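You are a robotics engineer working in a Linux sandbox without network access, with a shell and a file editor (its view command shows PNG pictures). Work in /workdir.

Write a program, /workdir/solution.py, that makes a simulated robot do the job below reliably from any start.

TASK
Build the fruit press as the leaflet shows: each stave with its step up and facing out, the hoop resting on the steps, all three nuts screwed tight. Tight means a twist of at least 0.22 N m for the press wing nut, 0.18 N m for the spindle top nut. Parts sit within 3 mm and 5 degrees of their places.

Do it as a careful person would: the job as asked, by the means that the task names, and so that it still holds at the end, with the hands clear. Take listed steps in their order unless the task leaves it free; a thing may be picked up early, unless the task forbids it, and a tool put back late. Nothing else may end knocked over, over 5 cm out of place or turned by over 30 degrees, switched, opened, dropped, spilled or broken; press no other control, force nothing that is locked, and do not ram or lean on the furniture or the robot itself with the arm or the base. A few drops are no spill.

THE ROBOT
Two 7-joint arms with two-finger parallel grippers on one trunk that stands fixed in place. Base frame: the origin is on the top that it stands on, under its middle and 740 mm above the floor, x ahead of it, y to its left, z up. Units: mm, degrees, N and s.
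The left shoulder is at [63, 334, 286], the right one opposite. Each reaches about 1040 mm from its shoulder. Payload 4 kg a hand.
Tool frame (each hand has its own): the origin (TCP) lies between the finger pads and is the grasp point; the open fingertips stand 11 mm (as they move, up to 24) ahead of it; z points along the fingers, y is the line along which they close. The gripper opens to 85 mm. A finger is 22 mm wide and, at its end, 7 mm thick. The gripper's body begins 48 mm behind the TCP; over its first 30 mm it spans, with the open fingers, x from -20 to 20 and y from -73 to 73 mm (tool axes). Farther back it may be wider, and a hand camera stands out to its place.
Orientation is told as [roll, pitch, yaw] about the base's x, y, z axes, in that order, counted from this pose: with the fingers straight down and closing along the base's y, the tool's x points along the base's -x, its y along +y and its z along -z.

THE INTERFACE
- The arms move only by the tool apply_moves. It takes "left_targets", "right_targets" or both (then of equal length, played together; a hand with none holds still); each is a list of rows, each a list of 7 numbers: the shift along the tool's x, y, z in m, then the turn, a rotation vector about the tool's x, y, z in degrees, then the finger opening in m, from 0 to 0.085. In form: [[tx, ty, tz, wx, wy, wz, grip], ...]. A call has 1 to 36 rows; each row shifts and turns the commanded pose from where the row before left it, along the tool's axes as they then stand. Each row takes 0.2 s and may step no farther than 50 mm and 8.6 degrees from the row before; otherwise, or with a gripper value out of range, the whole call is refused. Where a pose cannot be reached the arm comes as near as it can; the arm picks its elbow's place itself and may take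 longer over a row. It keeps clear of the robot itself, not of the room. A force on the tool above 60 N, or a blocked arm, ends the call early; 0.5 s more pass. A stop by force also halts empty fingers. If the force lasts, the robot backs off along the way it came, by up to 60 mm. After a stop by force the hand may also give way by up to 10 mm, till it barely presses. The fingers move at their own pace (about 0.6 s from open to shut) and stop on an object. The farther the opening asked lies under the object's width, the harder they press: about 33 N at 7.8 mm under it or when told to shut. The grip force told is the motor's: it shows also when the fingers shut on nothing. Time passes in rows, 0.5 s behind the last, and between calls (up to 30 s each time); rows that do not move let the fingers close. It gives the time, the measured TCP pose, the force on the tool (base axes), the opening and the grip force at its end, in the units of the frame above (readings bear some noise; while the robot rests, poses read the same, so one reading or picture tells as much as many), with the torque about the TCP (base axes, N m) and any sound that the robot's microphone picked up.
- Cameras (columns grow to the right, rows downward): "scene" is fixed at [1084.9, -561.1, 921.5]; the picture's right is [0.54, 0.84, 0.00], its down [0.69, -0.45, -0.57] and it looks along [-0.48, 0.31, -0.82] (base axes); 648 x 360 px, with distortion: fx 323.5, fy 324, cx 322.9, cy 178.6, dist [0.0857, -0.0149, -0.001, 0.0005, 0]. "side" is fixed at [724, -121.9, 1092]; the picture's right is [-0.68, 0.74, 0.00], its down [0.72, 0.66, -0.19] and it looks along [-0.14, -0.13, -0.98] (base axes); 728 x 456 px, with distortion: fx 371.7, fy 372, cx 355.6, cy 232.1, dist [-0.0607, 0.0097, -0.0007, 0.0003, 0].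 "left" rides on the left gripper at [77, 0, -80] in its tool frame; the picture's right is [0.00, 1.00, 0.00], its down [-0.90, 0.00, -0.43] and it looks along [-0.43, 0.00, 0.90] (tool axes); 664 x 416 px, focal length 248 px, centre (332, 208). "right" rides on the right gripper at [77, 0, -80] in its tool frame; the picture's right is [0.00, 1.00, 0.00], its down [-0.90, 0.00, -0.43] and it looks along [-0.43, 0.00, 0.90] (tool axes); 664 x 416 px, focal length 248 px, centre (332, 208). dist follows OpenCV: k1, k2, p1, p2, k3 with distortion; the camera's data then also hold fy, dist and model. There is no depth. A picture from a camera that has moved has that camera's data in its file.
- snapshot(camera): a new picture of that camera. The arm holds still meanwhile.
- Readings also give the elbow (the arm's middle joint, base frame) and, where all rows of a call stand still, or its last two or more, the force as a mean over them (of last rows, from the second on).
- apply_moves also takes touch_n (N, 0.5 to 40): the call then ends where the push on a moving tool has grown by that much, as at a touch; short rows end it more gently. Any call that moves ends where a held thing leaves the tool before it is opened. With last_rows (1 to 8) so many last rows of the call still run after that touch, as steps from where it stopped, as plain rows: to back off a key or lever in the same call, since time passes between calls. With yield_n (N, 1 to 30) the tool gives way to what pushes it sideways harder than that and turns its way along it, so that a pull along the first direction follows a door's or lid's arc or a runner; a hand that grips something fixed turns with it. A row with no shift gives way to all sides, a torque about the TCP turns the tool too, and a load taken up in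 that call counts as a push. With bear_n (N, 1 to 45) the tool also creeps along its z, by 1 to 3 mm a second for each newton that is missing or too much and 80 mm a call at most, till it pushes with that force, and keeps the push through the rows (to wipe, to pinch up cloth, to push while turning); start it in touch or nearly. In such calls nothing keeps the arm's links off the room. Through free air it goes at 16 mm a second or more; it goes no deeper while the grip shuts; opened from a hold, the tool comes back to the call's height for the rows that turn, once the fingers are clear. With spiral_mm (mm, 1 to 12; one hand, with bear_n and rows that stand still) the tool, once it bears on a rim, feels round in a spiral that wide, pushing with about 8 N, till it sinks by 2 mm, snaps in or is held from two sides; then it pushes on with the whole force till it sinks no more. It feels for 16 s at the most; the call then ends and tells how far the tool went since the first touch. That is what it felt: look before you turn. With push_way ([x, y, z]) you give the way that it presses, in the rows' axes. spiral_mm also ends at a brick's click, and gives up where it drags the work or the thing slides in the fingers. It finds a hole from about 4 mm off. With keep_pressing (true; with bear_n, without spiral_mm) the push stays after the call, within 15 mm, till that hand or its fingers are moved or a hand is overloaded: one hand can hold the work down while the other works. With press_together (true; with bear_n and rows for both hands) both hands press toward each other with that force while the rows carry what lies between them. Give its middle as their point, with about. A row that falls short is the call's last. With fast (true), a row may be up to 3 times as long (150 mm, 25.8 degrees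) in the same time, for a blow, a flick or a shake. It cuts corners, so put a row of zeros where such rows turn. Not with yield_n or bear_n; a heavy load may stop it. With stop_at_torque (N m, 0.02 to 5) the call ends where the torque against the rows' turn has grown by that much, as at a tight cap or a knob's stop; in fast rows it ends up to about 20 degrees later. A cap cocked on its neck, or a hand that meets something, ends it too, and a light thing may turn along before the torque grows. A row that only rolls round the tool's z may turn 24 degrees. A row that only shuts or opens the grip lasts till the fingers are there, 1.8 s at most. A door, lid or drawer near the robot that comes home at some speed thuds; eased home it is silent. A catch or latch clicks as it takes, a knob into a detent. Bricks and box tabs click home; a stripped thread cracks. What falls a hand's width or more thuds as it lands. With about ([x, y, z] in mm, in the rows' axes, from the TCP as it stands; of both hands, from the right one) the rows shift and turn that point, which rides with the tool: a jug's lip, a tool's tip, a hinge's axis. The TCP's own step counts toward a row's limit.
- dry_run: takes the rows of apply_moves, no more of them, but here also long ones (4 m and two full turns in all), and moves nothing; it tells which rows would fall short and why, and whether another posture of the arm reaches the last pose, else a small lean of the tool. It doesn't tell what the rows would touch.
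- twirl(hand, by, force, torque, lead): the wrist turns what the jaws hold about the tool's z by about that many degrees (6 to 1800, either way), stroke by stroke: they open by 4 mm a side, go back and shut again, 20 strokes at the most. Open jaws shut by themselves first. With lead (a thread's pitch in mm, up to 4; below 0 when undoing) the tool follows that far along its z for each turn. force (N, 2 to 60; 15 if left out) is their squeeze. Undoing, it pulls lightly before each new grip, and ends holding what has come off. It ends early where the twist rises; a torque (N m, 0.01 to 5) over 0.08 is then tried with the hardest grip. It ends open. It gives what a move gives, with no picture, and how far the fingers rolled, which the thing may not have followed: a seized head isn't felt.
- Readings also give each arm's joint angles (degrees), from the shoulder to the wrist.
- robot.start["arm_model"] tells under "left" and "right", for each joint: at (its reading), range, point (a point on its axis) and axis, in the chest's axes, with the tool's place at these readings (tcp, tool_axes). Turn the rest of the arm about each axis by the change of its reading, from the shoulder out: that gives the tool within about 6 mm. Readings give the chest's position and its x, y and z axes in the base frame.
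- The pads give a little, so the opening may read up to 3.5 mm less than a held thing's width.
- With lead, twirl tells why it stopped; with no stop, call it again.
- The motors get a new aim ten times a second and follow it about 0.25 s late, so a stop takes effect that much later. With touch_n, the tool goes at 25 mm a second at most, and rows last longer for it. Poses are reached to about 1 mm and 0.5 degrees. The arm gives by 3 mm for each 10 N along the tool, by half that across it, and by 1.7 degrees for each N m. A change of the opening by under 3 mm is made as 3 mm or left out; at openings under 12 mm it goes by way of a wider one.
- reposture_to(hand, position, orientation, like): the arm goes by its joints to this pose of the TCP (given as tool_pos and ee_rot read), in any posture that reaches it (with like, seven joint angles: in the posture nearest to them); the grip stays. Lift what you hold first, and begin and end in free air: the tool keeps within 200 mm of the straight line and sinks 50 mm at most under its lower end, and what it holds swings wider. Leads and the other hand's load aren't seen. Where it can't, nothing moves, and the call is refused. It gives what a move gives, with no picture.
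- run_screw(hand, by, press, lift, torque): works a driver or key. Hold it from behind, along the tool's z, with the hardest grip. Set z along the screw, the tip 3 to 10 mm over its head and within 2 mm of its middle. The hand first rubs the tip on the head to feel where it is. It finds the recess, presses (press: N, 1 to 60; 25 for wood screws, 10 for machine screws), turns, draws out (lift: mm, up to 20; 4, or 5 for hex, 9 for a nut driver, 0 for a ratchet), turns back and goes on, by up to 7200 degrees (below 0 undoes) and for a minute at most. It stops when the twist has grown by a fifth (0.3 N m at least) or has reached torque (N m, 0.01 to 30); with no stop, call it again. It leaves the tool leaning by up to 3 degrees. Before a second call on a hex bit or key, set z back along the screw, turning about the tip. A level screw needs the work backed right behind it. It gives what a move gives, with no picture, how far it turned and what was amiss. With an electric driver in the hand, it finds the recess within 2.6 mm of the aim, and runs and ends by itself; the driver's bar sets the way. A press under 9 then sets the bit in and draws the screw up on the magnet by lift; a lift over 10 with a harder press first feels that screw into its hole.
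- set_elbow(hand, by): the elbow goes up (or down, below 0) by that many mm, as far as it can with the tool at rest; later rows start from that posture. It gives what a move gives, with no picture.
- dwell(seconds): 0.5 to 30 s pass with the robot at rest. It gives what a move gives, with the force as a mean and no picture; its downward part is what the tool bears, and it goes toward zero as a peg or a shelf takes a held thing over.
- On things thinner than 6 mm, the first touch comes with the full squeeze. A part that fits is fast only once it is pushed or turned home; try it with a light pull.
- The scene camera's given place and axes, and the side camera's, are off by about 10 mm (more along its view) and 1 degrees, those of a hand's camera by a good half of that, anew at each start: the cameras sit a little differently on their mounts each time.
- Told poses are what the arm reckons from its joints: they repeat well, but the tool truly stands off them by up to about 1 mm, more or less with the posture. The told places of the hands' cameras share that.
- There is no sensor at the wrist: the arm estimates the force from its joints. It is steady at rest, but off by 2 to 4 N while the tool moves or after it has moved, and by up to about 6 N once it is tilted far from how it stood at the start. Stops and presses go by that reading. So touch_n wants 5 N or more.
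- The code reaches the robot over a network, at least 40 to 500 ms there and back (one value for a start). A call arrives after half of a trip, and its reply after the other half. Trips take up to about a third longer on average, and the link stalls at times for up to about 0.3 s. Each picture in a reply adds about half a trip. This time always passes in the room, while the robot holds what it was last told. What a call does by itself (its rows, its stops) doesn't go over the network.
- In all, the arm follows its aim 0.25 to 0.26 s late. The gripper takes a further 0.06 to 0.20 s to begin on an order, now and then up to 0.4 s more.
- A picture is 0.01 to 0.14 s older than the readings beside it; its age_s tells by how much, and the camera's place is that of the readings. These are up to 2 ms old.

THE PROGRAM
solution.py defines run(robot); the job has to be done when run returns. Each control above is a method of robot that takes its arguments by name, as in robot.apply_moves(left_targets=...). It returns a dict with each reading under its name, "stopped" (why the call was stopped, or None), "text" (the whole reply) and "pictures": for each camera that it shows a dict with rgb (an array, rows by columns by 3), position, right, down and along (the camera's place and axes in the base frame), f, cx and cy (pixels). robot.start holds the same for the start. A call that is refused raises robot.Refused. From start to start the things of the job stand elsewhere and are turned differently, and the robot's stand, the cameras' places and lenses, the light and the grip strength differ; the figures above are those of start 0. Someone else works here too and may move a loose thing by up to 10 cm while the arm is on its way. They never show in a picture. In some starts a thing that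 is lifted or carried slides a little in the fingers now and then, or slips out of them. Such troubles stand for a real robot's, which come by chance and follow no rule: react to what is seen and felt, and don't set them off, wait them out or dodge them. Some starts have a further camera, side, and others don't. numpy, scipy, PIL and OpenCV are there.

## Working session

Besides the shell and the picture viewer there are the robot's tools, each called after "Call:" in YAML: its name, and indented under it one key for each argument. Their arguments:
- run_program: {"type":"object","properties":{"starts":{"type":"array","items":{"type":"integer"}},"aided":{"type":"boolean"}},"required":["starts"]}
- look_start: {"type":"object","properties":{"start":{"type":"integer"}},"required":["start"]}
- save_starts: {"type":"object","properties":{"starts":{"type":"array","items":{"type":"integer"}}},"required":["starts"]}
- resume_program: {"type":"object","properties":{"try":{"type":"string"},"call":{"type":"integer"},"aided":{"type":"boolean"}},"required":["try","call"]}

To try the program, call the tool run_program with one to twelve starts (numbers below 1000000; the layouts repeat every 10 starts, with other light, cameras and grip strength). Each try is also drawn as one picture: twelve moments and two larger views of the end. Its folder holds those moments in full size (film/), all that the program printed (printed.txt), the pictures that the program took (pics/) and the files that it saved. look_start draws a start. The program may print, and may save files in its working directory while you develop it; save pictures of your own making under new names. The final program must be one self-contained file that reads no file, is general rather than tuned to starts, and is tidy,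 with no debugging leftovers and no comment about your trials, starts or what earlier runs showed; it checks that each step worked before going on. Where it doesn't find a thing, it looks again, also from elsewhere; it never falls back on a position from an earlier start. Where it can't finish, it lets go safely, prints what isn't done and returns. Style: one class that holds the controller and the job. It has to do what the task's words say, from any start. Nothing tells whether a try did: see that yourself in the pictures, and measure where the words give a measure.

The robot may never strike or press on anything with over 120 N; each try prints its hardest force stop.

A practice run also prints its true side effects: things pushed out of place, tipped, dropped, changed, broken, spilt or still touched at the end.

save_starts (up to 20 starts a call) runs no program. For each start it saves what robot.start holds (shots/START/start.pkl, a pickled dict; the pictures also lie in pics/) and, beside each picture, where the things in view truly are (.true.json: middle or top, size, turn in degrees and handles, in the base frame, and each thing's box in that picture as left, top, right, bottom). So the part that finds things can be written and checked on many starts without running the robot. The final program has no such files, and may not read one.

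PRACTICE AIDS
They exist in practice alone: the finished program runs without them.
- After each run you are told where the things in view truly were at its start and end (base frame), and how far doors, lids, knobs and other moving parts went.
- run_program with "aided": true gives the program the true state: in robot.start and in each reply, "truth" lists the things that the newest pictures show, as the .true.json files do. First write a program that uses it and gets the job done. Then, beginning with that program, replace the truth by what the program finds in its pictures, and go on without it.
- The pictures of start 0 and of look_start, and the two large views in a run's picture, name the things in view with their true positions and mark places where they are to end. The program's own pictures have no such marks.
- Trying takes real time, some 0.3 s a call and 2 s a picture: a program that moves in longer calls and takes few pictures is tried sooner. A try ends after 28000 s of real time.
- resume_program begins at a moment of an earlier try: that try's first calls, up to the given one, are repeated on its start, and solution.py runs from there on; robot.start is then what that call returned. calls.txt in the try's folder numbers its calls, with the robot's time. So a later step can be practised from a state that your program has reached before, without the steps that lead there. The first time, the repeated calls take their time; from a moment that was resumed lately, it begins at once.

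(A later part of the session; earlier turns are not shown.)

```bash
cd /workdir && cat lg.sh; for s in 95 96 97 98; do echo == $s; cat runs/026_start$s/printed.txt | head -30; wc -l runs/026_start$s/log.txt; done; cat harness.py | head -150
```

```text
#!/bin/bash
# lg.sh RUN START [sed range | word after ==== ] [width]
f=/workdir/runs/$(printf %03d $1)_start$2/log.txt; r="${3:-1,\$}"
if [[ "$r" =~ ^[a-z] ]]; then r="$(grep -n "==== $r" $f | head -1 | cut -d: -f1),\$"; fi
sed -n "${r}p" $f | sed -e 's/stopped in row \([0-9]*\).*got/touch row \1/' -e "s/{'[a-z]*_targets': //" -e 's/  */ /g' -e 's/\[ /[/g' -e 's/ \]/]/g' | cut -c1-${4:-200}
== 95
Setback with the hoop: it is not where it was seen.
Setback with the wing nut: it did not come up with the hand.
Setback with the wing nut: the fingers did not get hold of it.
Setback with the wing nut: it leans otherwise than it seemed to.
Setback with the top nut: the fingers did not get hold of it.
Setback with the top nut: the fingers did not get hold of it.
Setback with the top nut: the fingers did not get hold of it.
Setback with the top nut: found no clear way for the hand.
The press is built and its three nuts are tight.
1352 runs/026_start95/log.txt
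== 96
Setback with the top nut: it does not go into its place.
The press is built and its three nuts are tight.
1128 runs/026_start96/log.txt
== 97
Setback with the wing nut: the fingers did not get hold of it.
Setback with the wing nut: the fingers did not get hold of it.
Setback with the wing nut: the fingers did not get hold of it.
Setback with the wing nut: the fingers did not get hold of it.
Leaving out a picture: found no clear way for the hand.
Setback with the wing nut: the fingers did not get hold of it.
Looking from elsewhere: found no clear way for the hand.
Looking from elsewhere: found no clear way for the hand.
Looking from elsewhere: found no clear way for the hand.
Setback with the wing nut: the fingers did not get hold of it.
The press is built and its three nuts are tight.
1411 runs/026_start97/log.txt
== 98
Setback with the bar: found no clear way for the hand.
The press is built and its three nuts are tight.
1197 runs/026_start98/log.txt


# ---------------------------------------------------------------- dev harness
import json, pickle, time, os, sys, builtins, warnings, traceback, resource
warnings.simplefilter("ignore")
np.set_printoptions(precision=1, suppress=True, linewidth=200)
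LIMIT=7500; T0=time.time(); LOG=open('log.txt','w')
def print(*a,**k):
    k.pop('flush',None); builtins.print(*a,file=LOG,flush=True,**k)
    if os.getcwd().startswith('/tmp/fake') or str(a[0]).startswith(('Setback','Giving','Not in','The ','Leaving','Looking','CRASH')): builtins.print(*a,**k)
def show(T): return 'None' if T is None else f'{np.round(T[:3,3],1).tolist()} rpy {np.round(Rotation.from_matrix(T[:3,:3]).as_euler("xyz",degrees=True),1).tolist()}'
def delta(A,B): return f'{np.round((B-A)[:3,3],1).tolist()} {np.round(rotation_vector(B@inverse(A)),1).tolist()}'
fit0,match0,search0=fit,match,search
def fit(s,T,views,spread,*a,**k):
    r=fit0(s,T,views,spread,*a,**k); f=sys._getframe(1); who=f.f_code.co_name
    if who in("refit","align","check_hold","recognise","approach"):
        t=f.f_locals.get('thing') or f.f_locals.get('part')
        print(f'      {who} {t.name} {r.share:.2f} n{r.count} by {delta(T,r.pose)}')
        if who=='refit' and t.name=='stave' and sys._getframe(2).f_code.co_name=="approach":
            print(f'        facing margin {r.share-fit0(s,r.pose@turn(Z,180),views,spread,*a,**k).share:.2f}')
    return r
def search(s,poses,*a,**k):
    r=search0(s,poses,*a,**k); f=sys._getframe(1)
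    if f.f_code.co_name=='check_hold':
        b=f.f_locals['kept']; T=f.f_locals['tool']
        if r.share>b.share+.04: print(f'      slid? {r.share:.2f} in tool {delta(inverse(T)@f.f_locals["part"].pose,inverse(T)@r.pose)}')
    return r
def match(thing,s,point,turns,views,others):
    t=time.time(); r=match0(thing,s,point,turns,views,others)
    print(f'      match {thing.name} near {np.round(point).astype(int).tolist()} {len(turns)}t {r.share:.2f} n{r.count} {show(r.pose)} {time.time()-t:.1f}s'); return r
class Dev(FruitPress):
    n = 0; nv = 0
    def call(self, control, **k):
        self.n += 1
        if time.time()-T0>LIMIT: raise TimeoutError
        try: r = super().call(control, **k)
        except RuntimeError as e: self.n -= 1; print('REFUSED',control,e); raise
        if control != 'snapshot':
            extra = [l for l in r['text'].split('\n') if l and not l.startswith(('left_', 'right_', 'clock', 'chest')) and 'joints allow' not in l and not l.startswith(('hardest','stops so'))]
            o = {a: (len(b) if 'targets' in a else b) for a, b in k.items() if a not in ('like','hand','position','orientation')}
            R = self.reading; f=sys._getframe(1); who=[]
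            while f and len(who)<2:
                if f.f_code.co_name not in("play","slide","call","run_route",'<genexpr>','swing_above_goal'): who.append(f.f_code.co_name)
                f=f.f_back
            print(f"#{self.n} t{r.get('clock')} {self.hand[0]} {who[1]}.{who[0]}", *o.values(), 'at', R('tool_pos'), R('ee_rot'), 'F', R('wrist_force'), 'Tz', R('ft_torque')[2], 'gap', R('finger_gap'), R('finger_force'), 'J', R('joint angles').round().astype(int), *(['\n      >>', extra] if extra else []))
        else:
            c = k['camera']; P = r['pictures'][c]; name = f'v{self.nv:03d}'; self.nv += 1
            cv2.imwrite(name + '.png', P['rgb'][:, :, ::-1])
            d = {k: (v.tolist() if hasattr(v, 'tolist') else v) for k, v in P.items() if k != 'rgb'}
            d['state'] = {k: v for k, v in self.readings.items() if k.startswith(('left_', 'right_'))}
            d['truth'] = r.get('truth'); d['hand'] = c; d['mount'] = self.mounts[c].tolist(); d['table']=np.asarray(self.tables.get(c,np.zeros(3))).tolist()
            d['things'] = [(t.name, t.pose.tolist()) for t in self.things if t.pose is not None]
            json.dump(d, open(name + '.json', 'w'))
            print(f'#{self.n} snap {name}')
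        return r
    def plan(self,part):
        t=time.time(); m=super().plan(part); g=m.grip
        print(f'PLAN {part.name} {m.hand} final {getattr(m,"final","PUSH")} score {m.score:.1f} w{g.width}{"R"*getattr(g,"rough",0)} grip {show(g.pose@DOWN)} tilt {angle_between((m.source@g.pose)[:3,2],-Z):.0f}->{angle_between((m.target@g.pose)[:3,2],-Z):.0f} to {show(m.target)} {time.time()-t:.1f}s'); return m
    def examine(self,part,lead,again=True):
        r=super().examine(part,lead,again); print('EXAMINED',part.name,r,show(part.pose)); return r
    def find_parts(self,views,*a):
        super().find_parts(views,*a); print('WORLD',*[f'\n   {t.name} {show(t.pose)}' for t in self.things[1:] if t.name!='stave'])
    def lower(self,berth,*a):
        n=self.n; r=super().lower(berth,*a); print('LOWERED',self.held.name,r,'calls',self.n-n,delta(self.base.pose@berth,self.held.pose)); return r
    def press(self,goal,height):
        r=super().press(goal,height); T=self.tool()
        print(f'   PRESSED {self.held.name} to {r:.1f} off aim',np.round(T[:3,:3].T@(T-self.aim)[:3,3],1),'grip',show(inverse(self.held.grip.pose)@inverse(self.held.in_hand))); return r
    def land(self,berth):
        n=self.n; r=super().land(berth); print('LANDED',self.held.name,r,'calls',self.n-n,delta(self.base.pose@berth,self.held.pose)); return r
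    def misplaced(self,part):
        r=super().misplaced(part)
        if r[0]<10: print('   off seat',part.name,np.array(r))
        return r
    def install(self,part):
        self.save(part); return super().install(part)
    def advance(self,part):
        self.save(part,False); super().advance(part)
    KEYS=('pose','berth','seat','leads','sure','tight')
    def save(self,part,loud=True):
        I=lambda t:None if t is None else [i for i,x in enumerate(self.things) if x is t][0]
        pickle.dump(dict(things=[({k:vars(t)[k] for k in self.KEYS if k in vars(t)},I(t.carrier)) for t in self.things],part=I(part),**{k:vars(self)[k] for k in ('aims','openings','hand','mounts','tables','n')}),open(f'at{self.n}.pkl','wb'))
        if loud: print(f'==== {part.name}: call {self.n}, t{self.readings["clock"]}, real {time.time()-T0:.0f} s, cpu {time.process_time():.0f} s, {resource.getrusage(resource.RUSAGE_SELF).ru_maxrss>>10} MB')
    def restore(self,run,n):
        d=pickle.load(open(f'/workdir/runs/{run}/at{n}.pkl','rb'))
        for t,(v,c) in zip(self.things,d.pop('things')): vars(t).update(v); t.carrier=None if c is None else self.things[c]
        part=self.things[d.pop('part')]; vars(self).update(d); return part
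def run(robot):
    d=Dev(robot)
    try: job(d)
    except Exception: print('CRASH',traceback.format_exc())
    print('==== end',d.readings['clock'],f'real {time.time()-T0:.0f} cpu {time.process_time():.0f}')
def job(d): d.build()
```

```bash
cd /workdir && cat src/c_vision.py
```

```text
# ---------------------------------------------------------------- pictures
#
# A view holds a picture, its camera's pose (x right, y down, z along the view),
# its lens, and a mask of the pixels that the robot's own fingers leave free.

# The share of a shape's edges that has to show: of a thing that is expected there, of one that is sought,
# and to end the search.
SEEN, FOUND, CLEAR = 0.25, 0.33, 0.45


def make_view(picture, mount=np.eye(4), table=None):
    rgb = picture["rgb"]
    told = frame(picture["position"], picture["along"], picture["right"])
    lab = cv2.cvtColor(rgb.astype(np.float32) / 255, cv2.COLOR_RGB2Lab)
    return Record(rgb=rgb, lab=cv2.GaussianBlur(lab, (0, 0), 0.6), told=told, pose=told @ mount,
                  focal=np.array([picture["f"], picture.get("fy", picture["f"])]),
                  centre=np.array([picture["cx"], picture["cy"]]) - 0.5,
                  dist=np.asarray(picture.get("dist", np.zeros(5)), float),
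                  free=np.ones(rgb.shape[:2], np.uint8), slopes={}, table=table)


def project(view, points):
    local = place(inverse(view.pose), points)
    flat = local[..., :2] / np.maximum(local[..., 2:], 1.0)
    if view.dist.any():
        r2 = np.minimum((flat ** 2).sum(axis=-1, keepdims=True), 2.0)
        flat = flat * (1 + view.dist[0] * r2 + view.dist[1] * r2 ** 2)
    return np.where(local[..., 2:] > 1, flat * view.focal + view.centre, -1e4)


def sample(image, pixels, smooth=cv2.INTER_LINEAR):
    """The image at these pixels, zero outside."""
    flat = pixels.reshape(-1, 2).astype(np.float32)
    padded = np.zeros((len(flat) // 1024 + 1, 1024, 2), np.float32)
    padded.reshape(-1, 2)[:len(flat)] = np.clip(flat, -100, 5000)
    values = cv2.remap(image, padded, None, smooth)
    return values.reshape(-1, *image.shape[2:])[:len(flat)].reshape(pixels.shape[:-1] + image.shape[2:])


def in_sight(view, pixels, border=3):
    size = np.array(view.free.shape[::-1])
    inside = ((pixels > border) & (pixels < size - 1 - border)).all(axis=-1)
    return inside & (sample(view.free, pixels, cv2.INTER_NEAREST) > 0)


def edge_pixels(view, points, ways):
    """Pixels of edge points, the normals of the edges there, and how many pixels a millimetre of them takes."""
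    pixels = project(view, points)
    along = (project(view, points + 0.2 * ways) - pixels) / 0.2
    return pixels, unit(along[..., ::-1] * (-1, 1)), np.linalg.norm(along, axis=-1)


def find_edges(view, pixels, normals, reach):
    """Offset along each normal to the likeliest edge within reach pixels, and its contrast."""
    steps = np.arange(-2 * np.ceil(reach) - 3, 2 * np.ceil(reach) + 4) / 2
    along = np.stack([normals[:, 1], -normals[:, 0]], axis=1)
    scan = pixels[:, None] + steps[:, None] * normals[:, None]
    profile = sum(sample(view.lab, scan + k * along[:, None], cv2.INTER_CUBIC) for k in (-1, 0, 1)) / 3
    slope = np.linalg.norm(profile[:, 2:] - profile[:, :-2], axis=2)
    before, middle, after = slope[:, :-2], slope[:, 1:-1], slope[:, 2:]
    steps = steps[2:-2]
    peak = (middle >= before) & (middle > after) & in_sight(view, scan[:, 2:-2])
    merit = np.where(peak, np.sqrt(middle) * np.exp(-(steps / reach) ** 2), 0)
    best = np.arange(len(pixels)), merit.argmax(axis=1)
    a, b, c = before[best], middle[best], after[best]
    offset = steps[best[1]] + 0.25 * np.clip((c - a) / np.maximum(2 * b - a - c, 1e-6), -1, 1)
    return offset, np.where(merit[best] > 0, b, 0)


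def fit(s, T, views, spread, reaches=(8, 5, 3, 2, 1.5, 1.5), others=(), axes=None):
    """Move the shape from pose T till its edges lie on those in the views.

    spread is how far the pose may be off, along and about the axes of the pose `axes` (by default
    the shape's own); 0 holds that freedom fixed. The result has the pose, the number of edge points
    and the share of them that found an edge. In that share the edges that look large count most,
    and it is less for a shape that others mostly hide.
    """
    spread = np.asarray(spread, float)
    axes = T if axes is None else axes
    grip = inverse(axes) @ T
    x = np.zeros(6)

    def pose(x):
        return axes @ shift(*x[:3] * spread[:3]) @ turn(x[3:] * spread[3:]) @ grip

    for reach in reaches:
        now, nudged, measures = pose(x), [pose(x + 1e-3 * e) for e in np.eye(6)], []
        for view in views:
            points, ways = visible_edges(s, now, view.pose[:3, 3], others)
            pixels, normals, scales = edge_pixels(view, place(now, points), ways @ now[:3, :3].T)
            points, pixels, normals, scales = (v[in_sight(view, pixels)] for v in (points, pixels, normals, scales))
            slopes = [((project(view, place(n, points)) - pixels) * normals).sum(axis=1) / 1e-3 for n in nudged]
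            measures.append((np.stack(slopes, axis=1), *find_edges(view, pixels, normals, reach), scales))
        slope, offset, contrast, scale = map(np.concatenate, zip(*measures))
        count = len(offset)
        if count < 8:
            return Record(pose=T, share=0.0, count=count)
        trust = contrast ** 2 / (contrast ** 2 + 3.0 ** 2)
        step = np.zeros(6)
        for width in (0.6, 0.4, 0.3, 0.3):
            weight = trust / (1 + ((offset - slope @ step) / (width * reach)) ** 2) ** 2
            normal = slope.T * weight @ slope + np.eye(6)
            step = np.linalg.solve(normal, slope.T @ (weight * offset) - x)
        x = x + step
    hits = count * np.average(trust * np.exp(-((offset - slope @ step) / 0.8) ** 2), weights=scale ** 2)
    unhidden = sum(in_sight(view, project(view, place(now, visible_edges(s, now, view.pose[:3, 3])[0]))).sum()
                   for view in views if others)
    return Record(pose=pose(x), share=float(hits / max(count, 0.45 * unhidden, 40)), count=count)


def slope_map(view, blur):
    """Per pixel, the products of the colour slopes, scaled so that a clear edge counts 1."""
    if blur not in view.slopes:
        gx, gy = (cv2.Sobel(view.lab, cv2.CV_32F, *d, scale=0.125) for d in ((1, 0), (0, 1)))
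        xx, xy, yy = ((a * b).sum(axis=2) for a, b in ((gx, gx), (gx, gy), (gy, gy)))
        products = np.dstack([xx - yy, 2 * xy]) * (view.free / (xx + yy + 3.0 ** 2))[..., None]
        view.slopes[blur] = cv2.GaussianBlur(products.astype(np.float32), (0, 0), blur) * np.float32(1 + 0.6 * blur)
    return view.slopes[blur]


def in_the_way(others, views, centre, radius):
    """Those of the shapes and poses that may hide a ball from these views."""
    sight = np.concatenate([np.linspace((*centre, radius), (*view.pose[:3, 3], 0), 30) for view in views])
    return [(s, T) for s, T in others if gaps_to(s, T, sight[None], 8)[0] < 8]


def sweep(s, poses, shifts, views, blur, others=()):
    """Score each pose at each shift by how well the shape's edges run along those in the views."""
    scores = np.zeros((len(poses), len(shifts)))
    for i, T in enumerate(poses):
        total = 1e-6
        for view in views:
            points, ways = visible_edges(s, T, view.pose[:3, 3], others, most=130)
            points = place(T, points)
            n = edge_pixels(view, points, ways @ T[:3, :3].T)[1]
            pixels = project(view, points + shifts[:, None])
            doubled = np.c_[n[:, 0] ** 2 - n[:, 1] ** 2, 2 * n[:, 0] * n[:, 1]]
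            scores[i] += (sample(slope_map(view, blur), pixels) * doubled).sum(axis=(1, 2))
            total = total + in_sight(view, pixels).sum(axis=1) + 20
        scores[i] /= total
    return scores


def likeliest(fits):
    return max(fits, key=lambda result: result.share)


def search(s, poses, shifts, views, blur, spread, others=(), keep=6, axes=None):
    """The best fit from among the best of these poses and shifts."""
    middle, size = (hulls(s).low + hulls(s).high) / 2, distance(hulls(s).low, hulls(s).high) / 2
    others = in_the_way(others, views, place(poses[0], middle), size + np.abs(shifts).max())
    scores = sweep(s, poses, shifts, views, blur, others)
    results = []
    for i in np.argsort(-scores.max(axis=1))[:keep]:
        T = shift(*shifts[scores[i].argmax()]) @ poses[i]
        pivot = shift(*place(T, middle)) if axes is None else axes
        results.append(fit(s, T, views, spread, (2.5 * blur, 1.7 * blur, 3, 2, 1.5), others, pivot))
    return likeliest(results)


# A colour is told by the limits of log(red / green), log(green / blue) and log(brightness),
# each less that of the table top in the same camera.
COLOURS = {
    "red": ((0.3, 3), (-0.5, 0.25), (-3, 1)),
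    "oak": ((0.07, 0.45), (0.16, 0.55), (-1.7, 0.3)),
    "brass": ((-0.3, 0.45), (0.52, 4), (-2, 1)),
    "blue": ((-0.5, -0.1), (-0.45, -0.1), (-1.2, 0.3)),
    "iron": ((-0.24, 0), (-0.28, -0.03), (-2.5, -0.45)),
    "black": ((-0.16, 0.2), (-0.3, 0.06), (-5, -1.0)),
    "white": ((-0.2, -0.025), (-0.22, -0.065), (-0.5, 1))}


def shades(rgb):
    return np.log(rgb + np.float32(4)) @ np.array([(1, 0, 1 / 3), (-1, 1, 1 / 3), (0, -1, 1 / 3)], np.float32)


def table_shade(views):
    """The shade of the table top, which is most of what is bright in front of the robot."""
    pixels = [project(view, grid(330, 15) + 330 * X) for view in views]
    seen = np.concatenate([shades(sample(view.rgb, p))[in_sight(view, p)] for view, p in zip(views, pixels)])
    return np.median(seen[seen[:, 2] > np.median(seen[:, 2]) - 0.15], axis=0)


def colour_map(view, colour):
    """For each pixel, from 0 to 1, whether it has this colour."""
    low, high = np.array(COLOURS[colour], np.float32).T
    shade = shades(cv2.GaussianBlur(view.rgb, (0, 0), 0.7)) - view.table
    return np.clip(np.minimum(shade - low, high - shade).min(axis=2) / 0.06 + 0.5, 0, 1)


def favouring(view, colour):
    """The view, with the edges that touch this colour counting most in a sweep."""
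    near = cv2.dilate(cv2.blur(colour_map(view, colour), (3, 3)), np.ones((7, 7)))
    return altered(view, free=view.free * (0.25 + 0.75 * near), slopes={})


def uncovered(view, solids):
    """The view's free pixels, less those that these solids cover."""
    free = view.free.copy()
    for solid in solids:
        pixels = project(view, solid)
        pixels = pixels[pixels[:, 0] > -1e4]
        if len(pixels) > 2:
            cv2.fillConvexPoly(free, cv2.convexHull(np.int32(np.round(pixels))), 0)
    return cv2.erode(free, np.ones((3, 3)))


def sightings(thing, views, area, heights, known):
    """Points in the area where the views agree on the thing's colour, which no known thing accounts for."""
    step = max(thing.girth / 5, np.ptp(area[:, :2], axis=0).max() / 260)
    plane = np.dstack(np.meshgrid(*[np.arange(v.min(), v.max(), step) for v in area.T[:2]], 0))
    width = 2 * round(thing.girth / step) + 1
    disc = cv2.GaussianBlur(np.pad(cv2.getStructuringElement(cv2.MORPH_ELLIPSE, (width, width)), 2) * 1.0, (0, 0), 1)
    colours = [colour_map(view, thing.colour) for view in views]
    solids = [(place(t.pose, solid), t.colour == thing.colour) for t in known for solid in t.shape.solids]
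    layers = []
    for z in heights:
        covers = [solid if alike else np.maximum(solid, (-1e4, -1e4, z)) for solid, alike in solids
                  if alike or solid[:, 2].max() > z + 3]
        sums = np.zeros((*plane.shape[:2], 3))
        for view, colour in zip(views, colours):
            free = uncovered(view, covers)
            seen = sample(np.dstack([colour * free, free]), project(view, plane + z * Z))
            seen = cv2.filter2D(seen, -1, disc / disc.sum(), borderType=cv2.BORDER_CONSTANT)
            sums += np.dstack([seen, np.sqrt(np.maximum(seen[..., 0] * seen[..., 1], 0))])
        agreed = (sums[..., 2] / (sums[..., 1] + 0.3)) ** 2
        around = cv2.blur(agreed, (3 * width, 3 * width), borderType=cv2.BORDER_REPLICATE)
        layers.append(agreed - around if thing.tumbles else agreed)
    merit, best = np.max(layers, axis=0) * (outside(area, plane) < 0), np.argmax(layers, axis=0)
    peaks = np.argwhere((merit == ndimage.maximum_filter(merit, width)) & (merit > max(0.02, 0.12 * merit.max())))
    return [plane[i, j] + heights[best[i, j]] * Z for i, j in sorted(peaks, key=lambda peak: -merit[tuple(peak)])]


def tint(thing, pose, views, others):
    """How much of the thing at this pose has its colour, in the view that shows that best."""
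    points = np.vstack([(solid + solid.mean(axis=0)) / 2 for solid in thing.shape.solids])
    points, shares = place(pose, points[np.linalg.norm(points - thing.middle, axis=1) < thing.girth]), []
    for view in views:
        pixels = project(view, points)
        free = np.all([in_sight(view, pixels), *(~hidden(s, T, view.pose[:3, 3], points) for s, T in others)], axis=0)
        if free.sum() > 3:
            shares.append(sample(colour_map(view, thing.colour), pixels[free]).mean())
    return max(shares, default=1.0)


def pixel_size(views, point):
    return np.median([distance(view.pose[:3, 3], point) / view.focal[0] for view in views])


def weighed(part, result, views, others):
    """The fit, counting less where the part would be sunk in others, afloat, or, if it is small, off its colour."""
    core = np.array([[(*place(result.pose, solid.mean(axis=0)), 0) for solid in part.shape.solids]])
    skin = place_balls(result.pose[None], outline_balls(part.shape))
    depth = -min([core[0, :, 2].min(), *(gaps_to(s, T, core, 1)[0] for s, T in others)])
    afloat = min([skin[0, :, 2].min(), *(gaps_to(s, T, skin, 30)[0] for s, T in others)])
    belief = 1 - max(depth, afloat / 2 - 2 * pixel_size(views, result.pose[:3, 3])) / 12
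    if part.girth < 20:
        belief = min(belief, 3 * tint(part, result.pose, views, others))
    return Record(pose=result.pose, share=result.share * np.clip(belief, 0.4, 1), count=result.count)


def match(thing, s, point, turns, views, others):
    """The best fit of the thing's shape s, in one of these turns, with the middle of its colour near the point."""
    views = [view for view in views if in_sight(view, project(view, point + grid(thing.girth, thing.girth))).any()]
    poses = [shift(*point) @ R @ shift(*-thing.middle) for R in turns]
    if not views:
        return Record(pose=poses[0], share=0.0, count=0)
    pixel = pixel_size(views, point)
    doubt = max(0.4 * thing.girth, thing.slack) + 4 * pixel + 3
    blur = int(np.clip(round(max(doubt / 7, thing.radius / 20) / pixel), 2, 4))
    step = 1.6 * blur * pixel
    if thing.tumbles:
        shifts, spread = grid(doubt, step, both_ways(0, max(1.5 * step, 0.3 * thing.girth))), (4, 4, 4, 8, 8, 8)
    else:
        poses, shifts, spread = [lifted(T, -T[2, 3]) for T in poses], grid(thing.girth, step), (9, 9, 0, 0, 0, 4)
    best = search(s, poses, shifts, [favouring(view, thing.colour) for view in views], blur, spread, others)
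    rivals = [fit(s, best.pose @ T, views, spread, (3, 2, 1.5), others, shift(*point)) for T in thing.lookalikes]
    best = likeliest([best, *rivals])
    return weighed(thing, best, views, others) if thing.tumbles else best
```

```bash
cd /workdir && diff -r src src_old9 && echo same; grep -n "====\|PLAN wing\|Setback\|EXAMINED wing" runs/026_start97/log.txt | sed -n '14,70p' | cut -c1-220
```

```text
same
587:==== beam: call 277, t612.4, real 1010 s, cpu 132 s, 226 MB
624:==== wing nut: call 292, t639.7, real 1051 s, cpu 135 s, 226 MB
637:EXAMINED wing nut True [129.2, -255.3, 8.8] rpy [90.0, 0.0, -75.6]
638:PLAN wing nut left final False score -1.4 w14.0R grip [-0.7, 28.7, 10.7] rpy [171.2, -59.7, 97.6] tilt 30->30 to [396.9, 66.4, 14.8] rpy [90.0, 0.0, -30.6] 106.0s
648:Setback with the wing nut: the fingers did not get hold of it.
660:EXAMINED wing nut True [131.2, -257.0, 8.8] rpy [90.0, 0.0, -79.9]
661:PLAN wing nut left final False score -2.4 w14.0R grip [-0.1, 28.4, 5.7] rpy [-170.5, 49.6, -82.7] tilt 40->40 to [397.5, 66.0, 14.8] rpy [90.0, 0.0, -34.9] 10.8s
672:Setback with the wing nut: the fingers did not get hold of it.
683:EXAMINED wing nut True [132.3, -258.7, 8.6] rpy [89.3, -18.4, -88.0]
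684:PLAN wing nut left final False score -1.6 w14.0R grip [3.1, 26.5, 6.7] rpy [-101.8, -24.5, 35.5] tilt 50->50 to [312.1, 47.8, 9.6] rpy [89.3, -18.4, -178.0] 10.4s
694:Setback with the wing nut: the fingers did not get hold of it.
706:EXAMINED wing nut True [128.0, -258.2, 8.7] rpy [88.3, -19.7, -63.5]
707:PLAN wing nut right final False score -2.9 w16.0R grip [0.4, 28.7, 8.7] rpy [-179.0, -55.9, 88.2] tilt 40->40 to [321.2, 54.5, 9.7] rpy [88.3, -19.7, -108.5] 11.1s
724:Setback with the wing nut: the fingers did not get hold of it.
805:EXAMINED wing nut True [297.0, -361.5, 8.6] rpy [89.6, 18.6, -52.5]
806:PLAN wing nut right final False score -2.4 w34.0R grip [-8.0, 22.7, 4.3] rpy [116.6, 21.6, -133.9] tilt 30->30 to [399.7, 63.9, 14.6] rpy [89.6, 18.6, -52.5] 28.5s
838:EXAMINED wing nut True [398.0, 57.7, 8.8] rpy [-89.8, -20.0, 92.6]
839:PLAN wing nut right final False score -24.5 w11 grip [-5.3, 26.3, 5.5] rpy [90.0, 0.0, -160.0] tilt 0->20 to [314.8, -245.9, 26.3] rpy [90.0, -0.0, 89.3] 36.6s
874:EXAMINED wing nut True [314.5, -245.2, 23.8] rpy [90.2, -15.6, 88.6]
875:PLAN wing nut right final False score -9.4 w42 grip [0.0, -18.7, 22.3] rpy [0.0, 70.0, -90.0] tilt 25->52 to [391.8, 57.8, 2.7] rpy [-18.0, 0.0, 60.0] 16.8s
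904:EXAMINED wing nut True [393.0, 56.5, 0.0] rpy [0.0, -0.0, -118.0]
905:PLAN wing nut right final True score 4.7 w42 grip [0.0, 0.0, 28.9] rpy [0.0, 0.0, 90.0] tilt 0->0 to [471.1, -167.7, 186.0] rpy [0.0, 0.0, 169.8] 2.8s
982:EXAMINED wing nut True [470.6, -169.3, 187.0] rpy [-0.0, -0.0, -46.0]
1008:==== wing nut: call 535, t1385.0, real 2371 s, cpu 380 s, 286 MB
1040:EXAMINED wing nut True [130.5, -257.5, 8.6] rpy [88.7, -18.9, -67.3]
1041:EXAMINED wing nut True [130.5, -257.5, 8.6] rpy [88.7, -18.9, -67.3]
1042:PLAN wing nut right final False score -2.7 w14.0R grip [0.6, 28.7, 9.0] rpy [-172.6, -56.4, 83.9] tilt 40->40 to [320.4, 53.6, 9.6] rpy [88.7, -18.9, -112.3] 9.5s
1052:Setback with the wing nut: the fingers did not get hold of it.
1072:EXAMINED wing nut True [133.1, -257.5, 9.3] rpy [90.6, -20.8, -97.6]
1073:PLAN wing nut left final False score -2.1 w14.0R grip [3.7, 26.5, 7.2] rpy [-94.8, -18.0, 30.6] tilt 50->50 to [309.9, 47.5, 10.3] rpy [90.6, -20.8, 172.4] 11.7s
1105:EXAMINED wing nut True [313.5, 45.1, 8.7] rpy [90.0, -19.4, 173.5]
1106:PLAN wing nut left final False score -24.7 w17.2 grip [3.9, 22.1, 8.6] rpy [-90.0, 0.0, -10.0] tilt 9->10 to [159.0, -244.7, 26.3] rpy [90.0, -0.0, 89.4] 28.8s
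1116:Setback with the wing nut: the fingers did not get hold of it.
1127:EXAMINED wing nut True [312.6, 46.9, 8.6] rpy [89.5, -19.2, 175.1]
1128:PLAN wing nut left final False score -25.4 w17.2 grip [3.9, 22.1, 8.6] rpy [90.0, 0.0, 170.0] tilt 9->10 to [326.7, -176.3, 26.3] rpy [90.0, 0.0, -90.6] 25.9s
1158:EXAMINED wing nut True [326.9, -176.4, 23.4] rpy [90.0, 0.0, -90.4]
1159:PLAN wing nut left final False score -11.2 w42 grip [0.0, 14.2, 23.7] rpy [0.0, 60.0, 90.0] tilt 30->60 to [391.2, 57.4, 0.0] rpy [0.0, 0.0, 180.0] 9.0s
1191:EXAMINED wing nut True [390.6, 56.8, 0.6] rpy [-0.0, 3.8, -0.7]
1192:PLAN wing nut right final True score -0.4 w42 grip [0.0, 0.0, 28.9] rpy [0.0, 0.0, -90.0] tilt 4->0 to [632.0, -196.3, 186.0] rpy [0.0, 0.0, 170.3] 1.7s
1256:==== bar: call 676, t1906.7, real 3289 s, cpu 531 s, 290 MB
1304:==== top nut: call 700, t1958.1, real 3359 s, cpu 540 s, 290 MB
1411:==== end 2226.0 real 3922 cpu 562
```

```bash
cd /workdir && grep -n "====\|PLAN top\|PLAN wing\|Setback\|EXAMINED top\|EXAMINED wing" runs/026_start95/log.txt | sed -n '14,80p' | cut -c1-220
```

```text
512:==== plunger: call 235, t462.6, real 819 s, cpu 108 s, 225 MB
581:==== beam: call 272, t526.7, real 897 s, cpu 117 s, 225 MB
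614:==== wing nut: call 287, t549.5, real 929 s, cpu 120 s, 225 MB
627:EXAMINED wing nut True [128.9, -256.8, 13.2] rpy [-121.5, 1.1, 109.7]
628:PLAN wing nut left final False score -1.3 w16.0R grip [-0.4, -21.0, -5.6] rpy [179.3, -18.5, -90.6] tilt 40->40 to [373.7, 59.1, 19.2] rpy [-121.5, 1.1, 154.7] 11.5s
638:Setback with the wing nut: it did not come up with the hand.
651:EXAMINED wing nut True [128.0, -255.4, 13.2] rpy [-121.3, 0.9, 116.0]
652:PLAN wing nut left final False score -1.0 w16.0R grip [-0.4, -18.1, -8.9] rpy [-179.2, 8.7, 89.5] tilt 50->50 to [277.8, 55.2, 19.2] rpy [-121.3, 0.9, 116.0] 16.9s
664:Setback with the wing nut: the fingers did not get hold of it.
680:EXAMINED wing nut True [129.7, -247.7, 13.2] rpy [121.1, 0.4, -49.2]
681:PLAN wing nut left final False score -0.0 w22.0R grip [0.8, 16.8, -5.6] rpy [137.4, -12.3, 133.6] tilt 30->30 to [370.9, 59.9, 19.2] rpy [121.1, 0.4, -4.2] 24.9s
710:EXAMINED wing nut True [372.3, 59.8, 13.2] rpy [121.1, -0.2, 0.0]
711:PLAN wing nut left final False score -21.9 w42 grip [0.0, 18.3, 4.7] rpy [180.0, 80.0, -90.0] tilt 21->10 to [215.3, -184.8, 26.3] rpy [90.0, 0.0, 89.0] 26.1s
744:EXAMINED wing nut True [215.0, -185.0, 24.3] rpy [90.0, 0.0, 88.7]
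745:PLAN wing nut left final False score -6.6 w42 grip [0.0, 12.6, 26.1] rpy [0.0, -50.0, -90.0] tilt 40->50 to [370.2, 51.4, 0.0] rpy [0.0, 0.0, 120.0] 9.8s
777:EXAMINED wing nut True [368.4, 51.2, 0.0] rpy [0.0, -0.0, 120.9]
778:PLAN wing nut left final True score 3.2 w42 grip [0.0, 0.0, 28.9] rpy [0.0, 0.0, -90.0] tilt 0->0 to [468.2, -168.8, 186.0] rpy [0.0, 0.0, -149.8] 2.0s
839:==== wing nut: call 424, t953.1, real 1737 s, cpu 226 s, 249 MB
854:EXAMINED wing nut True [138.0, -337.4, 18.4] rpy [97.0, -19.2, 76.8]
855:PLAN wing nut right final False score -1.0 w22.0R grip [13.1, 22.5, 12.1] rpy [32.7, 42.3, 91.2] tilt 50->50 to [380.5, 49.3, 11.4] rpy [97.0, -19.2, -103.2] 16.6s
860:Setback with the wing nut: it leans otherwise than it seemed to.
861:PLAN wing nut left final False score -2.2 w18.0R grip [18.5, 16.2, 12.5] rpy [73.9, 25.9, 128.5] tilt 30->30 to [360.9, 52.9, 14.6] rpy [90.2, -17.9, 80.1] 10.9s
894:EXAMINED wing nut True [368.8, 64.4, 8.8] rpy [90.8, 19.0, 75.0]
895:PLAN wing nut left final False score -26.2 w17.2 grip [0.0, 22.4, 8.6] rpy [90.0, 0.0, 180.0] tilt 19->0 to [330.8, -186.1, 26.3] rpy [90.0, 0.0, -91.0] 24.2s
927:EXAMINED wing nut True [329.2, -186.3, 23.7] rpy [89.5, 10.4, -90.6]
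928:PLAN wing nut left final False score -13.3 w42 grip [0.0, 16.2, 18.4] rpy [0.0, 80.0, 90.0] tilt 14->62 to [370.7, 51.2, 2.7] rpy [18.0, 0.0, 150.0] 7.5s
977:EXAMINED wing nut True [368.8, 49.3, 0.0] rpy [0.0, 0.0, 148.5]
978:PLAN wing nut right final True score -0.6 w42 grip [0.0, 0.0, 28.9] rpy [0.0, 0.0, -90.0] tilt 0->0 to [632.7, -169.0, 186.0] rpy [0.0, 0.0, -0.1] 1.8s
1041:==== bar: call 544, t1344.8, real 2499 s, cpu 305 s, 286 MB
1116:==== top nut: call 583, t1425.6, real 2615 s, cpu 322 s, 286 MB
1131:EXAMINED top nut True [935.2, -377.1, 3.8] rpy [11.2, -22.5, -1.8]
1132:PLAN top nut right final False score -7.1 w27 grip [-1.5, 0.0, 32.6] rpy [0.0, 15.0, 0.0] tilt 39->15 to [449.8, 50.8, 0.0] rpy [0.0, 0.0, -60.0] 6.1s
1142:Setback with the top nut: the fingers did not get hold of it.
1161:EXAMINED top nut True [931.7, -375.2, 13.8] rpy [90.8, -5.0, 1.1]
1162:PLAN top nut right final False score -1.5 w26.0R grip [-11.7, 25.8, 9.9] rpy [-136.7, -47.8, 80.7] tilt 50->50 to [449.6, 61.8, 19.6] rpy [90.0, 0.0, 1.1] 7.7s
1172:Setback with the top nut: the fingers did not get hold of it.
1183:EXAMINED top nut True [932.6, -375.8, 13.7] rpy [91.2, 10.5, 18.2]
1184:PLAN top nut right final False score -1.1 w28.0R grip [-6.4, 24.6, 7.3] rpy [148.3, 41.4, -99.7] tilt 50->50 to [446.4, 61.2, 19.6] rpy [90.0, 0.0, 18.0] 7.0s
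1194:Setback with the top nut: the fingers did not get hold of it.
1205:EXAMINED top nut True [931.7, -370.8, 13.6] rpy [90.0, 0.0, -1.3]
1206:PLAN top nut right final False score -1.6 w24.0R grip [-6.1, 27.0, 4.3] rpy [-120.2, -22.9, 56.3] tilt 50->50 to [450.1, 61.8, 19.6] rpy [90.0, 0.0, -1.3] 7.2s
1235:EXAMINED top nut True [459.7, 58.3, 13.8] rpy [91.6, 10.9, -37.5]
1236:PLAN top nut right final False score -8.9 w27 grip [-14.5, 0.0, 25.5] rpy [0.0, 45.0, 180.0] tilt 45->30 to [449.8, 50.8, 2.3] rpy [0.0, 15.0, -30.0] 7.2s
1244:Setback with the top nut: found no clear way for the hand.
1245:PLAN top nut right final False score -10.3 w27 grip [-19.8, 0.0, 16.3] rpy [0.0, 75.0, 180.0] tilt 15->60 to [449.8, 50.8, 2.3] rpy [0.0, 15.0, -30.0] 7.5s
1274:EXAMINED top nut True [448.7, 50.6, 0.0] rpy [-0.0, -0.0, -60.2]
1275:PLAN top nut right final True score 4.7 w27 grip [0.0, 0.0, 29.0] rpy [0.0, 0.0, 0.0] tilt 0->0 to [549.8, -169.2, 242.5] rpy [0.0, 0.0, -30.1] 3.9s
1348:EXAMINED top nut True [550.6, -168.7, 243.0] rpy [-0.0, 0.0, 14.0]
1352:==== end 1817.6 real 3393 cpu 393
```

```bash
cd /workdir && cat src/d_grips.py; cat src/b_parts.py | sed -n 50,106p
```

```text
# ---------------------------------------------------------------- the things, and how to know, hold and fit them

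LIFT, PUSH = 30.0, 48.0


def make_thing(name, s, colour=None, middle=(0, 0, 0), girth=0, rests=(), tumbles=(), lookalikes=(), slack=0):
    """A thing on the table.

    Its colour shows within `girth` of the point `middle`, on a long thing `slack` farther. It mostly lies in one of
    the turns `rests`, and after a fall in any of `tumbles`; `lookalikes` are turns that change its looks but little.
    While it has a carrier, it rides along at the pose `berth` in the carrier's frame.
    """
    return Record(name=name, shape=s, colour=colour, middle=np.array(middle, float), girth=girth, rests=rests,
                  tumbles=tumbles, lookalikes=[about(middle, R) for R in lookalikes], pose=None, carrier=None,
                  berth=None, slack=slack, radius=np.linalg.norm(corners(s)[:, :2], axis=1).max())


def make_part(thing, grips, twins, stands, seat, first_touch, lift, cradles=(), torque=0, rack=None, berth=None,
              release=0):
    """A thing that goes into the press, at the pose `seat` in the base's frame.

    It is let go `release` above its seat, is brought `lift` above that place and meets the press `first_touch`
    above it; a nut is tightened to `torque`. Its twins are the turns that leave it as it was, its stands the
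    ways to set it down on the table, its cradles the places on the rack where it lies without rolling. Leads are
    poses where it may lie, and it is `sure` while its pose needs no closer look; views are the last close looks
    at it, and tries counts the moves planned since it last came up with the hand.
    """
    vars(thing).update(grips=grips, twins=np.array([about(thing.middle, R) for R in twins]), cradles=cradles,
                       stands=[grounded(thing.shape, T) for T in stands], seat=seat, first_touch=first_touch,
                       lift=lift, release=release, torque=torque, tight=not torque, carrier=rack, berth=berth,
                       leads=[], sure=bool(rack), views=[], tries=0)
    return thing


def pinches(centre, closing, approach, width, tilts, bites, slides=(0,), spare=7.0, steepest=180, cost=0.0):
    """Grips across `closing`, tilted about it, whose fingertips pass the centre by each bite.

    A grip holds the tool's pose in the part's frame. Deep grips amid the pads cost least.
    Those tilted by no more than `steepest` are final: they will do for fitting the part.
    """
    grips = []
    for tilt, bite, slide, side in product(tilts, bites, slides, (1, -1)):
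        z = turn(closing, tilt)[:3, :3] @ approach
        x = np.cross(side * closing, z)
        grips.append(Record(pose=frame(np.add(centre, (bite - fingertip(width)) * z + slide * x), z, x), width=width,
                            opening=min(width + 2 * spare, WIDE), rough=False,
                            cost=cost + (max(bites) - bite) / (np.ptp(bites) + 2) * 2 + abs(slide) * 0.15,
                            final=abs(tilt) <= steepest and (steepest > 0 or slide == 0)))
    return grips


def rough_grips(part):
    """Grips from all sides on the part as it lies. Those cost least that meet it deep and at opposite points."""
    grips, balls = [], outline_balls(part.shape, 2)
    for R in attitudes(10, spun(15, 180)):
        axes = (inverse(part.pose) @ R @ DOWN)[:3, :3]
        points = (balls[:, :3] - part.middle) @ axes
        for slide, bite in product(both_ways(0, 8, 15), (6, 3, 0)) if R[2, 2] > 0.45 else ():
            between = (np.abs(points[:, 0] - slide) < 11.5) & (points[:, 2] < bite)
            if between.sum() > 8:
                reaches = [side * points[between, 1] + balls[between, 3] - 1 for side in (1, -1)]
                a, b = (points[between][reach > reach.max() - 1.5].mean(axis=0) for reach in reaches)
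                width = 2 * np.ceil((reaches[0].max() + reaches[1].max()) / 2)
                cost = (4 * np.hypot(*(a - b)[::2]) / max(width, 4) + abs(slide) / 10
                        + max(0, 5 - bite + max(a[2], b[2])) / 2)
                if cost < 3.5 and width < 60:
                    centre = part.middle + axes @ (slide, (reaches[0].max() - reaches[1].max()) / 2, 0)
                    grips += pinches(centre, axes[:, 1], axes[:, 2], width, (0,), (bite,), (0,), 4, -1, cost)
    for grip in grips:
        grip.rough = True
    return grips


def push_grips(part, way):
    """Grips without width that put the shut fingertips just behind the part, to push it this way."""
    points, middle, fingers, grips = corners(part.shape, part.pose), middle_of(part), hand_balls(0), []
    rear = middle + ((points - middle) @ way).min() * way
    for tool in (R @ DOWN for R in attitudes(24, spun(45)) if R[2, 2] > 0.6):
        lowest = (fingers[:, :3] @ tool[2, :3] - fingers[:, 3]).min()
        for back, height in product((-6, 0, 6, 12, 18), (3, 6.5, 10)):
            x, y, _ = rear - back * way - fingertip(0) * tool[:3, 2]
            pose = inverse(part.pose) @ shift(x, y, points[:, 2].min() + height - lowest) @ tool
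            grips.append(Record(pose=pose, width=0, opening=0, cost=back / 10 + height / 2))
    return grips


def combined(first, then):
    return [B @ A for A, B in product(first, then)]


def leans(axis, *angles):
    return [turn(axis, angle) for angle in angles]


def make_fixtures():
    return [make_thing("base", base_shape(), "red", (0, 0, 30), 90, spun(10), lookalikes=leans(Z, 180)),
            make_thing("rack", rack_shape(), "blue", (0, -5, MAT_TOP), 135, spun(8)),
            make_thing("mat", box(270, 280, 0, MAT_TOP, step=6), "blue", (0, 0, MAT_TOP), 135, spun(5, 180)),
            make_thing("leaflet", leaflet_shape(), "white", (0, 76, 132), 150, spun(6))]


def make_ring():
    """Gripped near an ear, the ring is apt to twist in the fingers."""
    thing = make_thing("ring", ring_shape(), "iron", (0, 0, 12), 62, spun(9, 180), attitudes(20, spun(20, 180)),
                       spun(36, 180)[1:])
    grips = [grip for a in range(36, 145, 9) for grip in pinches(
        50.8 * heading(a) + 11 * Z, heading(a), -Z, 24.5, both_ways(0, 10, 18, 26, 34), (8, 6, 4, 2), spare=8,
        cost=max(abs(a - 90) - 36, 0) / 3)]
    return make_part(thing, grips, spun(180), spun(30, 180), shift(z=PAN_FLOOR), POST_TOP - PAN_FLOOR, 190)


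def make_stave(rack, berth):
    lying = combined(combined(spun(90, 180), leans(X, 90)), spun(10, 180))
    thing = make_thing("stave", stave_shape(), "oak", (0, 0, 51), 22, spun(15, 180) + lying,
                       attitudes(15, spun(45, 180)), [turn(axis, 180) for axis in (X, Y, Z)], 28)
    grips = pinches((0, 0, 80), Y, -Z, 12, both_ways(0, 8, 16, 24, 32), (22, 14, 7), both_ways(0, 4), spare=6)
    for closing, width in ((X, 24), (Y, 12)):
        grips += pinches((0, 0, 66), closing, -Z, width, both_ways(45, 60), (5, 2), both_ways(0, 7), 6, -1, 2)
    return make_part(thing, grips, spun(360), spun(30), None, RING_HEIGHT, 110, rack=rack, berth=berth)


def make_hoop():
    """Only a deep grip keeps the hoop level. The inner finger then ends on the staves, just before the hoop is home."""
    thing = make_thing("hoop", tube(52, 55.8, 0, HOOP_HEIGHT), "red", (0, 0, HOOP_HEIGHT / 2), 60, spun(360),
                       attitudes(15, spun(360)))
    grips = [grip for bites, cost in (((12.5,), 0), ((8, 4), 3)) for grip in pinches(
        (53.5, 0, 22), X, -Z, 4, both_ways(0, 10, 20, 30, 40), bites, steepest=20, cost=cost)]
    return make_part(thing, grips, combined(spun(20), leans(X, 0, 180)), spun(360), shift(z=PAN_FLOOR + STAVE_STEP),
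                     STAVE_HEIGHT - STAVE_STEP - 7, 88, release=7)


def make_plunger():
    thing = make_thing("plunger", plunger_shape(), "oak", (0, 0, 15), 39, spun(360) + combined(leans(X, 9), spun(45)),
                       attitudes(12, spun(360)))
    grips = (pinches((0, 0, 82), Y, -Z, 26, both_ways(0, 15, 30, 40, 50, 60), (14, 9), spare=6, steepest=15)
             + pinches((0, 0, 50), Y, -Z, 26, both_ways(45, 60, 75), (12, 7), steepest=-1, cost=2))
    return make_part(thing, grips, spun(20), spun(360), shift(z=PAN_FLOOR), STAVE_STEP + HOOP_HEIGHT, 185)


def make_beam(rack):
    thing = make_thing("beam", beam_shape(), "oak", (0, 0, 8), 40, combined(leans(X, 0, 90, -90), spun(6, 180)),
                       attitudes(20, spun(15, 180)))
    grips = [grip for closing in (X, Y)
             for grip in pinches((0, 0, 66), closing, -Z, 10, both_ways(0, 10, 20, 30), (4.5,), spare=10)]
    grips += pinches((0, 0, 42), X, -Z, 16.2, both_ways(45, 60, 75), (9, 5), steepest=-1, cost=2)
    return make_part(thing, grips, spun(180), [], shift(z=POST_SHOULDER), 36, 55, [RACK_REST], 0, rack, RACK_REST)


def make_wing_nut(x):
    thing = make_thing("wing nut", wing_nut_shape(), "brass", (0, 0, 10), 16,
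                       combined(leans(X, 90), spun(20)) + spun(20, 180), attitudes(20, spun(20, 180)))
    wing_tips = pinches((0, 0, 15.5), X, -Z, 42, range(-170, 181, 10), (9, 6, 4, 2.5), both_ways(0, 4, 7.5), steepest=0)
    between_wings = pinches((0, 0, 8.6), Z, -Y, 17.2, range(-60, 61, 10), (6.5, 4, 2), (0,), 5, -1, 1.5)
    hub_faces = pinches((0, 0, 5.5), Z, -Y, 11, range(-50, 51, 10), (-2, -3.6), both_ways(0, 4, 7), 5, -1, 4.5)
    cradles = [shift(*slot[:2, 3], RAIL_TOP + 6.3) @ lean @ turn(Z, 90) @ shift(z=-5.5)
               for slot in RACK_SLOTS for lean in leans(Y, 90, -90)]
    return make_part(thing, wing_tips + between_wings + hub_faces, spun(180),
                     combined(leans(X, *both_ways(0, 18, 90)), spun(30, 180)), shift(x, 0, POST_SHOULDER + BEAM_HEIGHT),
                     POST_TOP - POST_SHOULDER - BEAM_HEIGHT, 45, cradles, 0.48)


def make_bar():
    thing = make_thing("bar", bar_shape(), "red", (0, 0, BAR_HEIGHT / 2), 15,
                       combined(combined(leans(X, 0, 90), leans(Y, 0, 14, -14)), spun(10, 180)),
                       combined(combined(leans(X, 0, 45, 90, 135), leans(Y, 0, 12, 24, 36, 48)), spun(10)))
    grips = (pinches((0, 0, 6), Y, -Z, 27.6, both_ways(0, 15, 30), (4, 2))
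             + pinches((0, 9, 6), X, -Z, 27.6, (-30, -45, -60), (4, 2, 0), both_ways(0, 4, 7), 6, -1, 2))
    return make_part(thing, grips, combined(spun(180), leans(X, 0, 180)), spun(30, 180),
                     shift(z=POST_SHOULDER + SQUARE_FOOT), SPINDLE_TOP - SQUARE_FOOT, 45)


def make_top_nut():
    lying = combined(leans(X, 90), spun(20))
    thing = make_thing("top nut", top_nut_shape(), "black", (0, 0, 11), 13, spun(360) + lying,
                       attitudes(20, spun(360)), leans(X, 180))
    grips = pinches((0, 0, 11), Y, -Z, 27, range(-165, 181, 15), (6, 3.5, 1), both_ways(0, 3, 7), steepest=0)
    return make_part(thing, grips, spun(30), spun(360) + combined(leans(X, 15, 90), spun(60)),
                     shift(z=POST_SHOULDER + SQUARE_FOOT + BAR_HEIGHT),
                     SPINDLE_TOP - SQUARE_FOOT - BAR_HEIGHT, 45, torque=0.3)


def heights_of(part):
    """How high the middle of the part may be, lying or standing."""
    return sorted({10, 22, max(22, part.middle[2] + 6)})


def is_round(part):
    return len(part.twins) > 10


def turning_grip(nut):
    return min((grip for grip in nut.grips if grip.final), key=lambda grip: grip.pose[2, 3])


def middle_of(thing, pose=None):
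    return place(thing.pose if pose is None else pose, thing.middle)


def plunger_shape():
    return join(rod(39.4, 39.4, 0, 15.6), rod(12.3, 12.3, 15.6, 89, ends=()), rod(12.35, 12.35, 89, 92))


def beam_shape():
    holes = [rim(circle(4.5, 16, x), BEAM_HEIGHT, hole=True) for x in (POST_X, -POST_X)]
    spindle = join(rod(8.1, 8.1, -42.5, 0, ends=(-1,)), rod(13.2, 13.2, BEAM_HEIGHT, 24.2),
                   rod(8.1, 8.1, 24.2, 55.3, ends=()), rod(9.5, 9.5, 55.3, SQUARE_FOOT, step=2),
                   box(10, 10, SQUARE_FOOT, SQUARE_TOP, step=2), rod(3.1, 3.1, SQUARE_TOP, 82.5, ends=()),
                   rod(3.1, 1.5, 82.5, SPINDLE_TOP, ends=()))
    return join(box(195.5, 28, 0, BEAM_HEIGHT), *holes, spindle)


def bar_shape():
    arm = join(rod(3, 3, 14, 36, ends=()), rod(3.4, 6, 36, 39, ends=(-1,)), rod(6, 6, 39, 62, ends=()),
               rod(6, 3.35, 62, 65, ends=(1,)))
    holes = [rim(rectangle(10.6, 10.6), z, face, hole=True, step=2) for z, face in ((BAR_HEIGHT, 1), (0, -1))]
    return join(box(26.8, 26.8, 0.6, BAR_HEIGHT - 0.6, step=2), *holes,
                *[moved(arm, shift(z=BAR_HEIGHT / 2) @ turn(Y, a)) for a in (90, -90)])


def bore(radius, height):
    return join(*[rim(circle(radius, 16), z, face, hole=True) for z, face in ((height, 1), (0, -1))])


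def wing_nut_shape():
    outline = [(7.2, 3.3), (12.5, 4), (20.9, 15.3), (19.2, 20.8), (13.6, 21.7), (7.2, 11)]
    wing = moved(prism(outline, -1.85, 1.85, step=1.5), turn(X, 90))
    return join(rod(8.8, 8.8, 0, 11, step=1.5), bore(3.8, 11), wing, moved(wing, turn(Z, 180)))


def top_nut_shape():
    return join(rod(13.6, 13.6, 5.7, 15.4, step=1.5), rod(13.6, 12.7, 15.4, 16.3, ends=(1,), step=1.5),
                rod(9, 9, 0, 5.7, ends=(-1,), step=1.5), bore(4.2, 16.3))


def rack_shape():
    """The rack's frame lies on the table amid its ten slots."""
    rails = [box(248, 22, MAT_TOP, RAIL_TOP, y=y, step=6) for y in (35, -35)]
    pegs = [moved(rod(3.2, 3.2, MAT_TOP, 17, ends=(1,)), shift(x, -110)) for x in (110, -110)]
    rests = [box(12, 41, MAT_TOP, 58, x=x, y=107, step=6) for x in (58, -58)]
    return join(box(270, 280, 0, MAT_TOP, y=-5, step=6), *rails, *pegs, *rests, box(24, 24, MAT_TOP, BLOCK_TOP, y=-110))


def leaflet_shape():
    """A board that leans back toward +y on a wedge, which stands amid a thin foot plate."""
    board = moved(box(442, 3, 0, 306, y=1.5, step=8), turn(X, -30))
    wedge = polytope(tier(rectangle(278, 190, y=95), 0), tier(rectangle(278, 2, y=120), 204))
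    return join(board, bulk(wedge), bulk(box(442, 196, 0, 1.5, y=98)))


def stand_shape(arms):
    """The robot's camera mast and the pedestals of its arms."""
    pedestals = [moved(rod(58, 74, 0, arm.points[1, 2] + 50), shift(*arm.points[0, :2])) for arm in arms]
    return bulk(join(rod(46, 46, 0, 52), rod(32, 32, 52, 210), rod(22, 22, 210, 1100), *pedestals))
```

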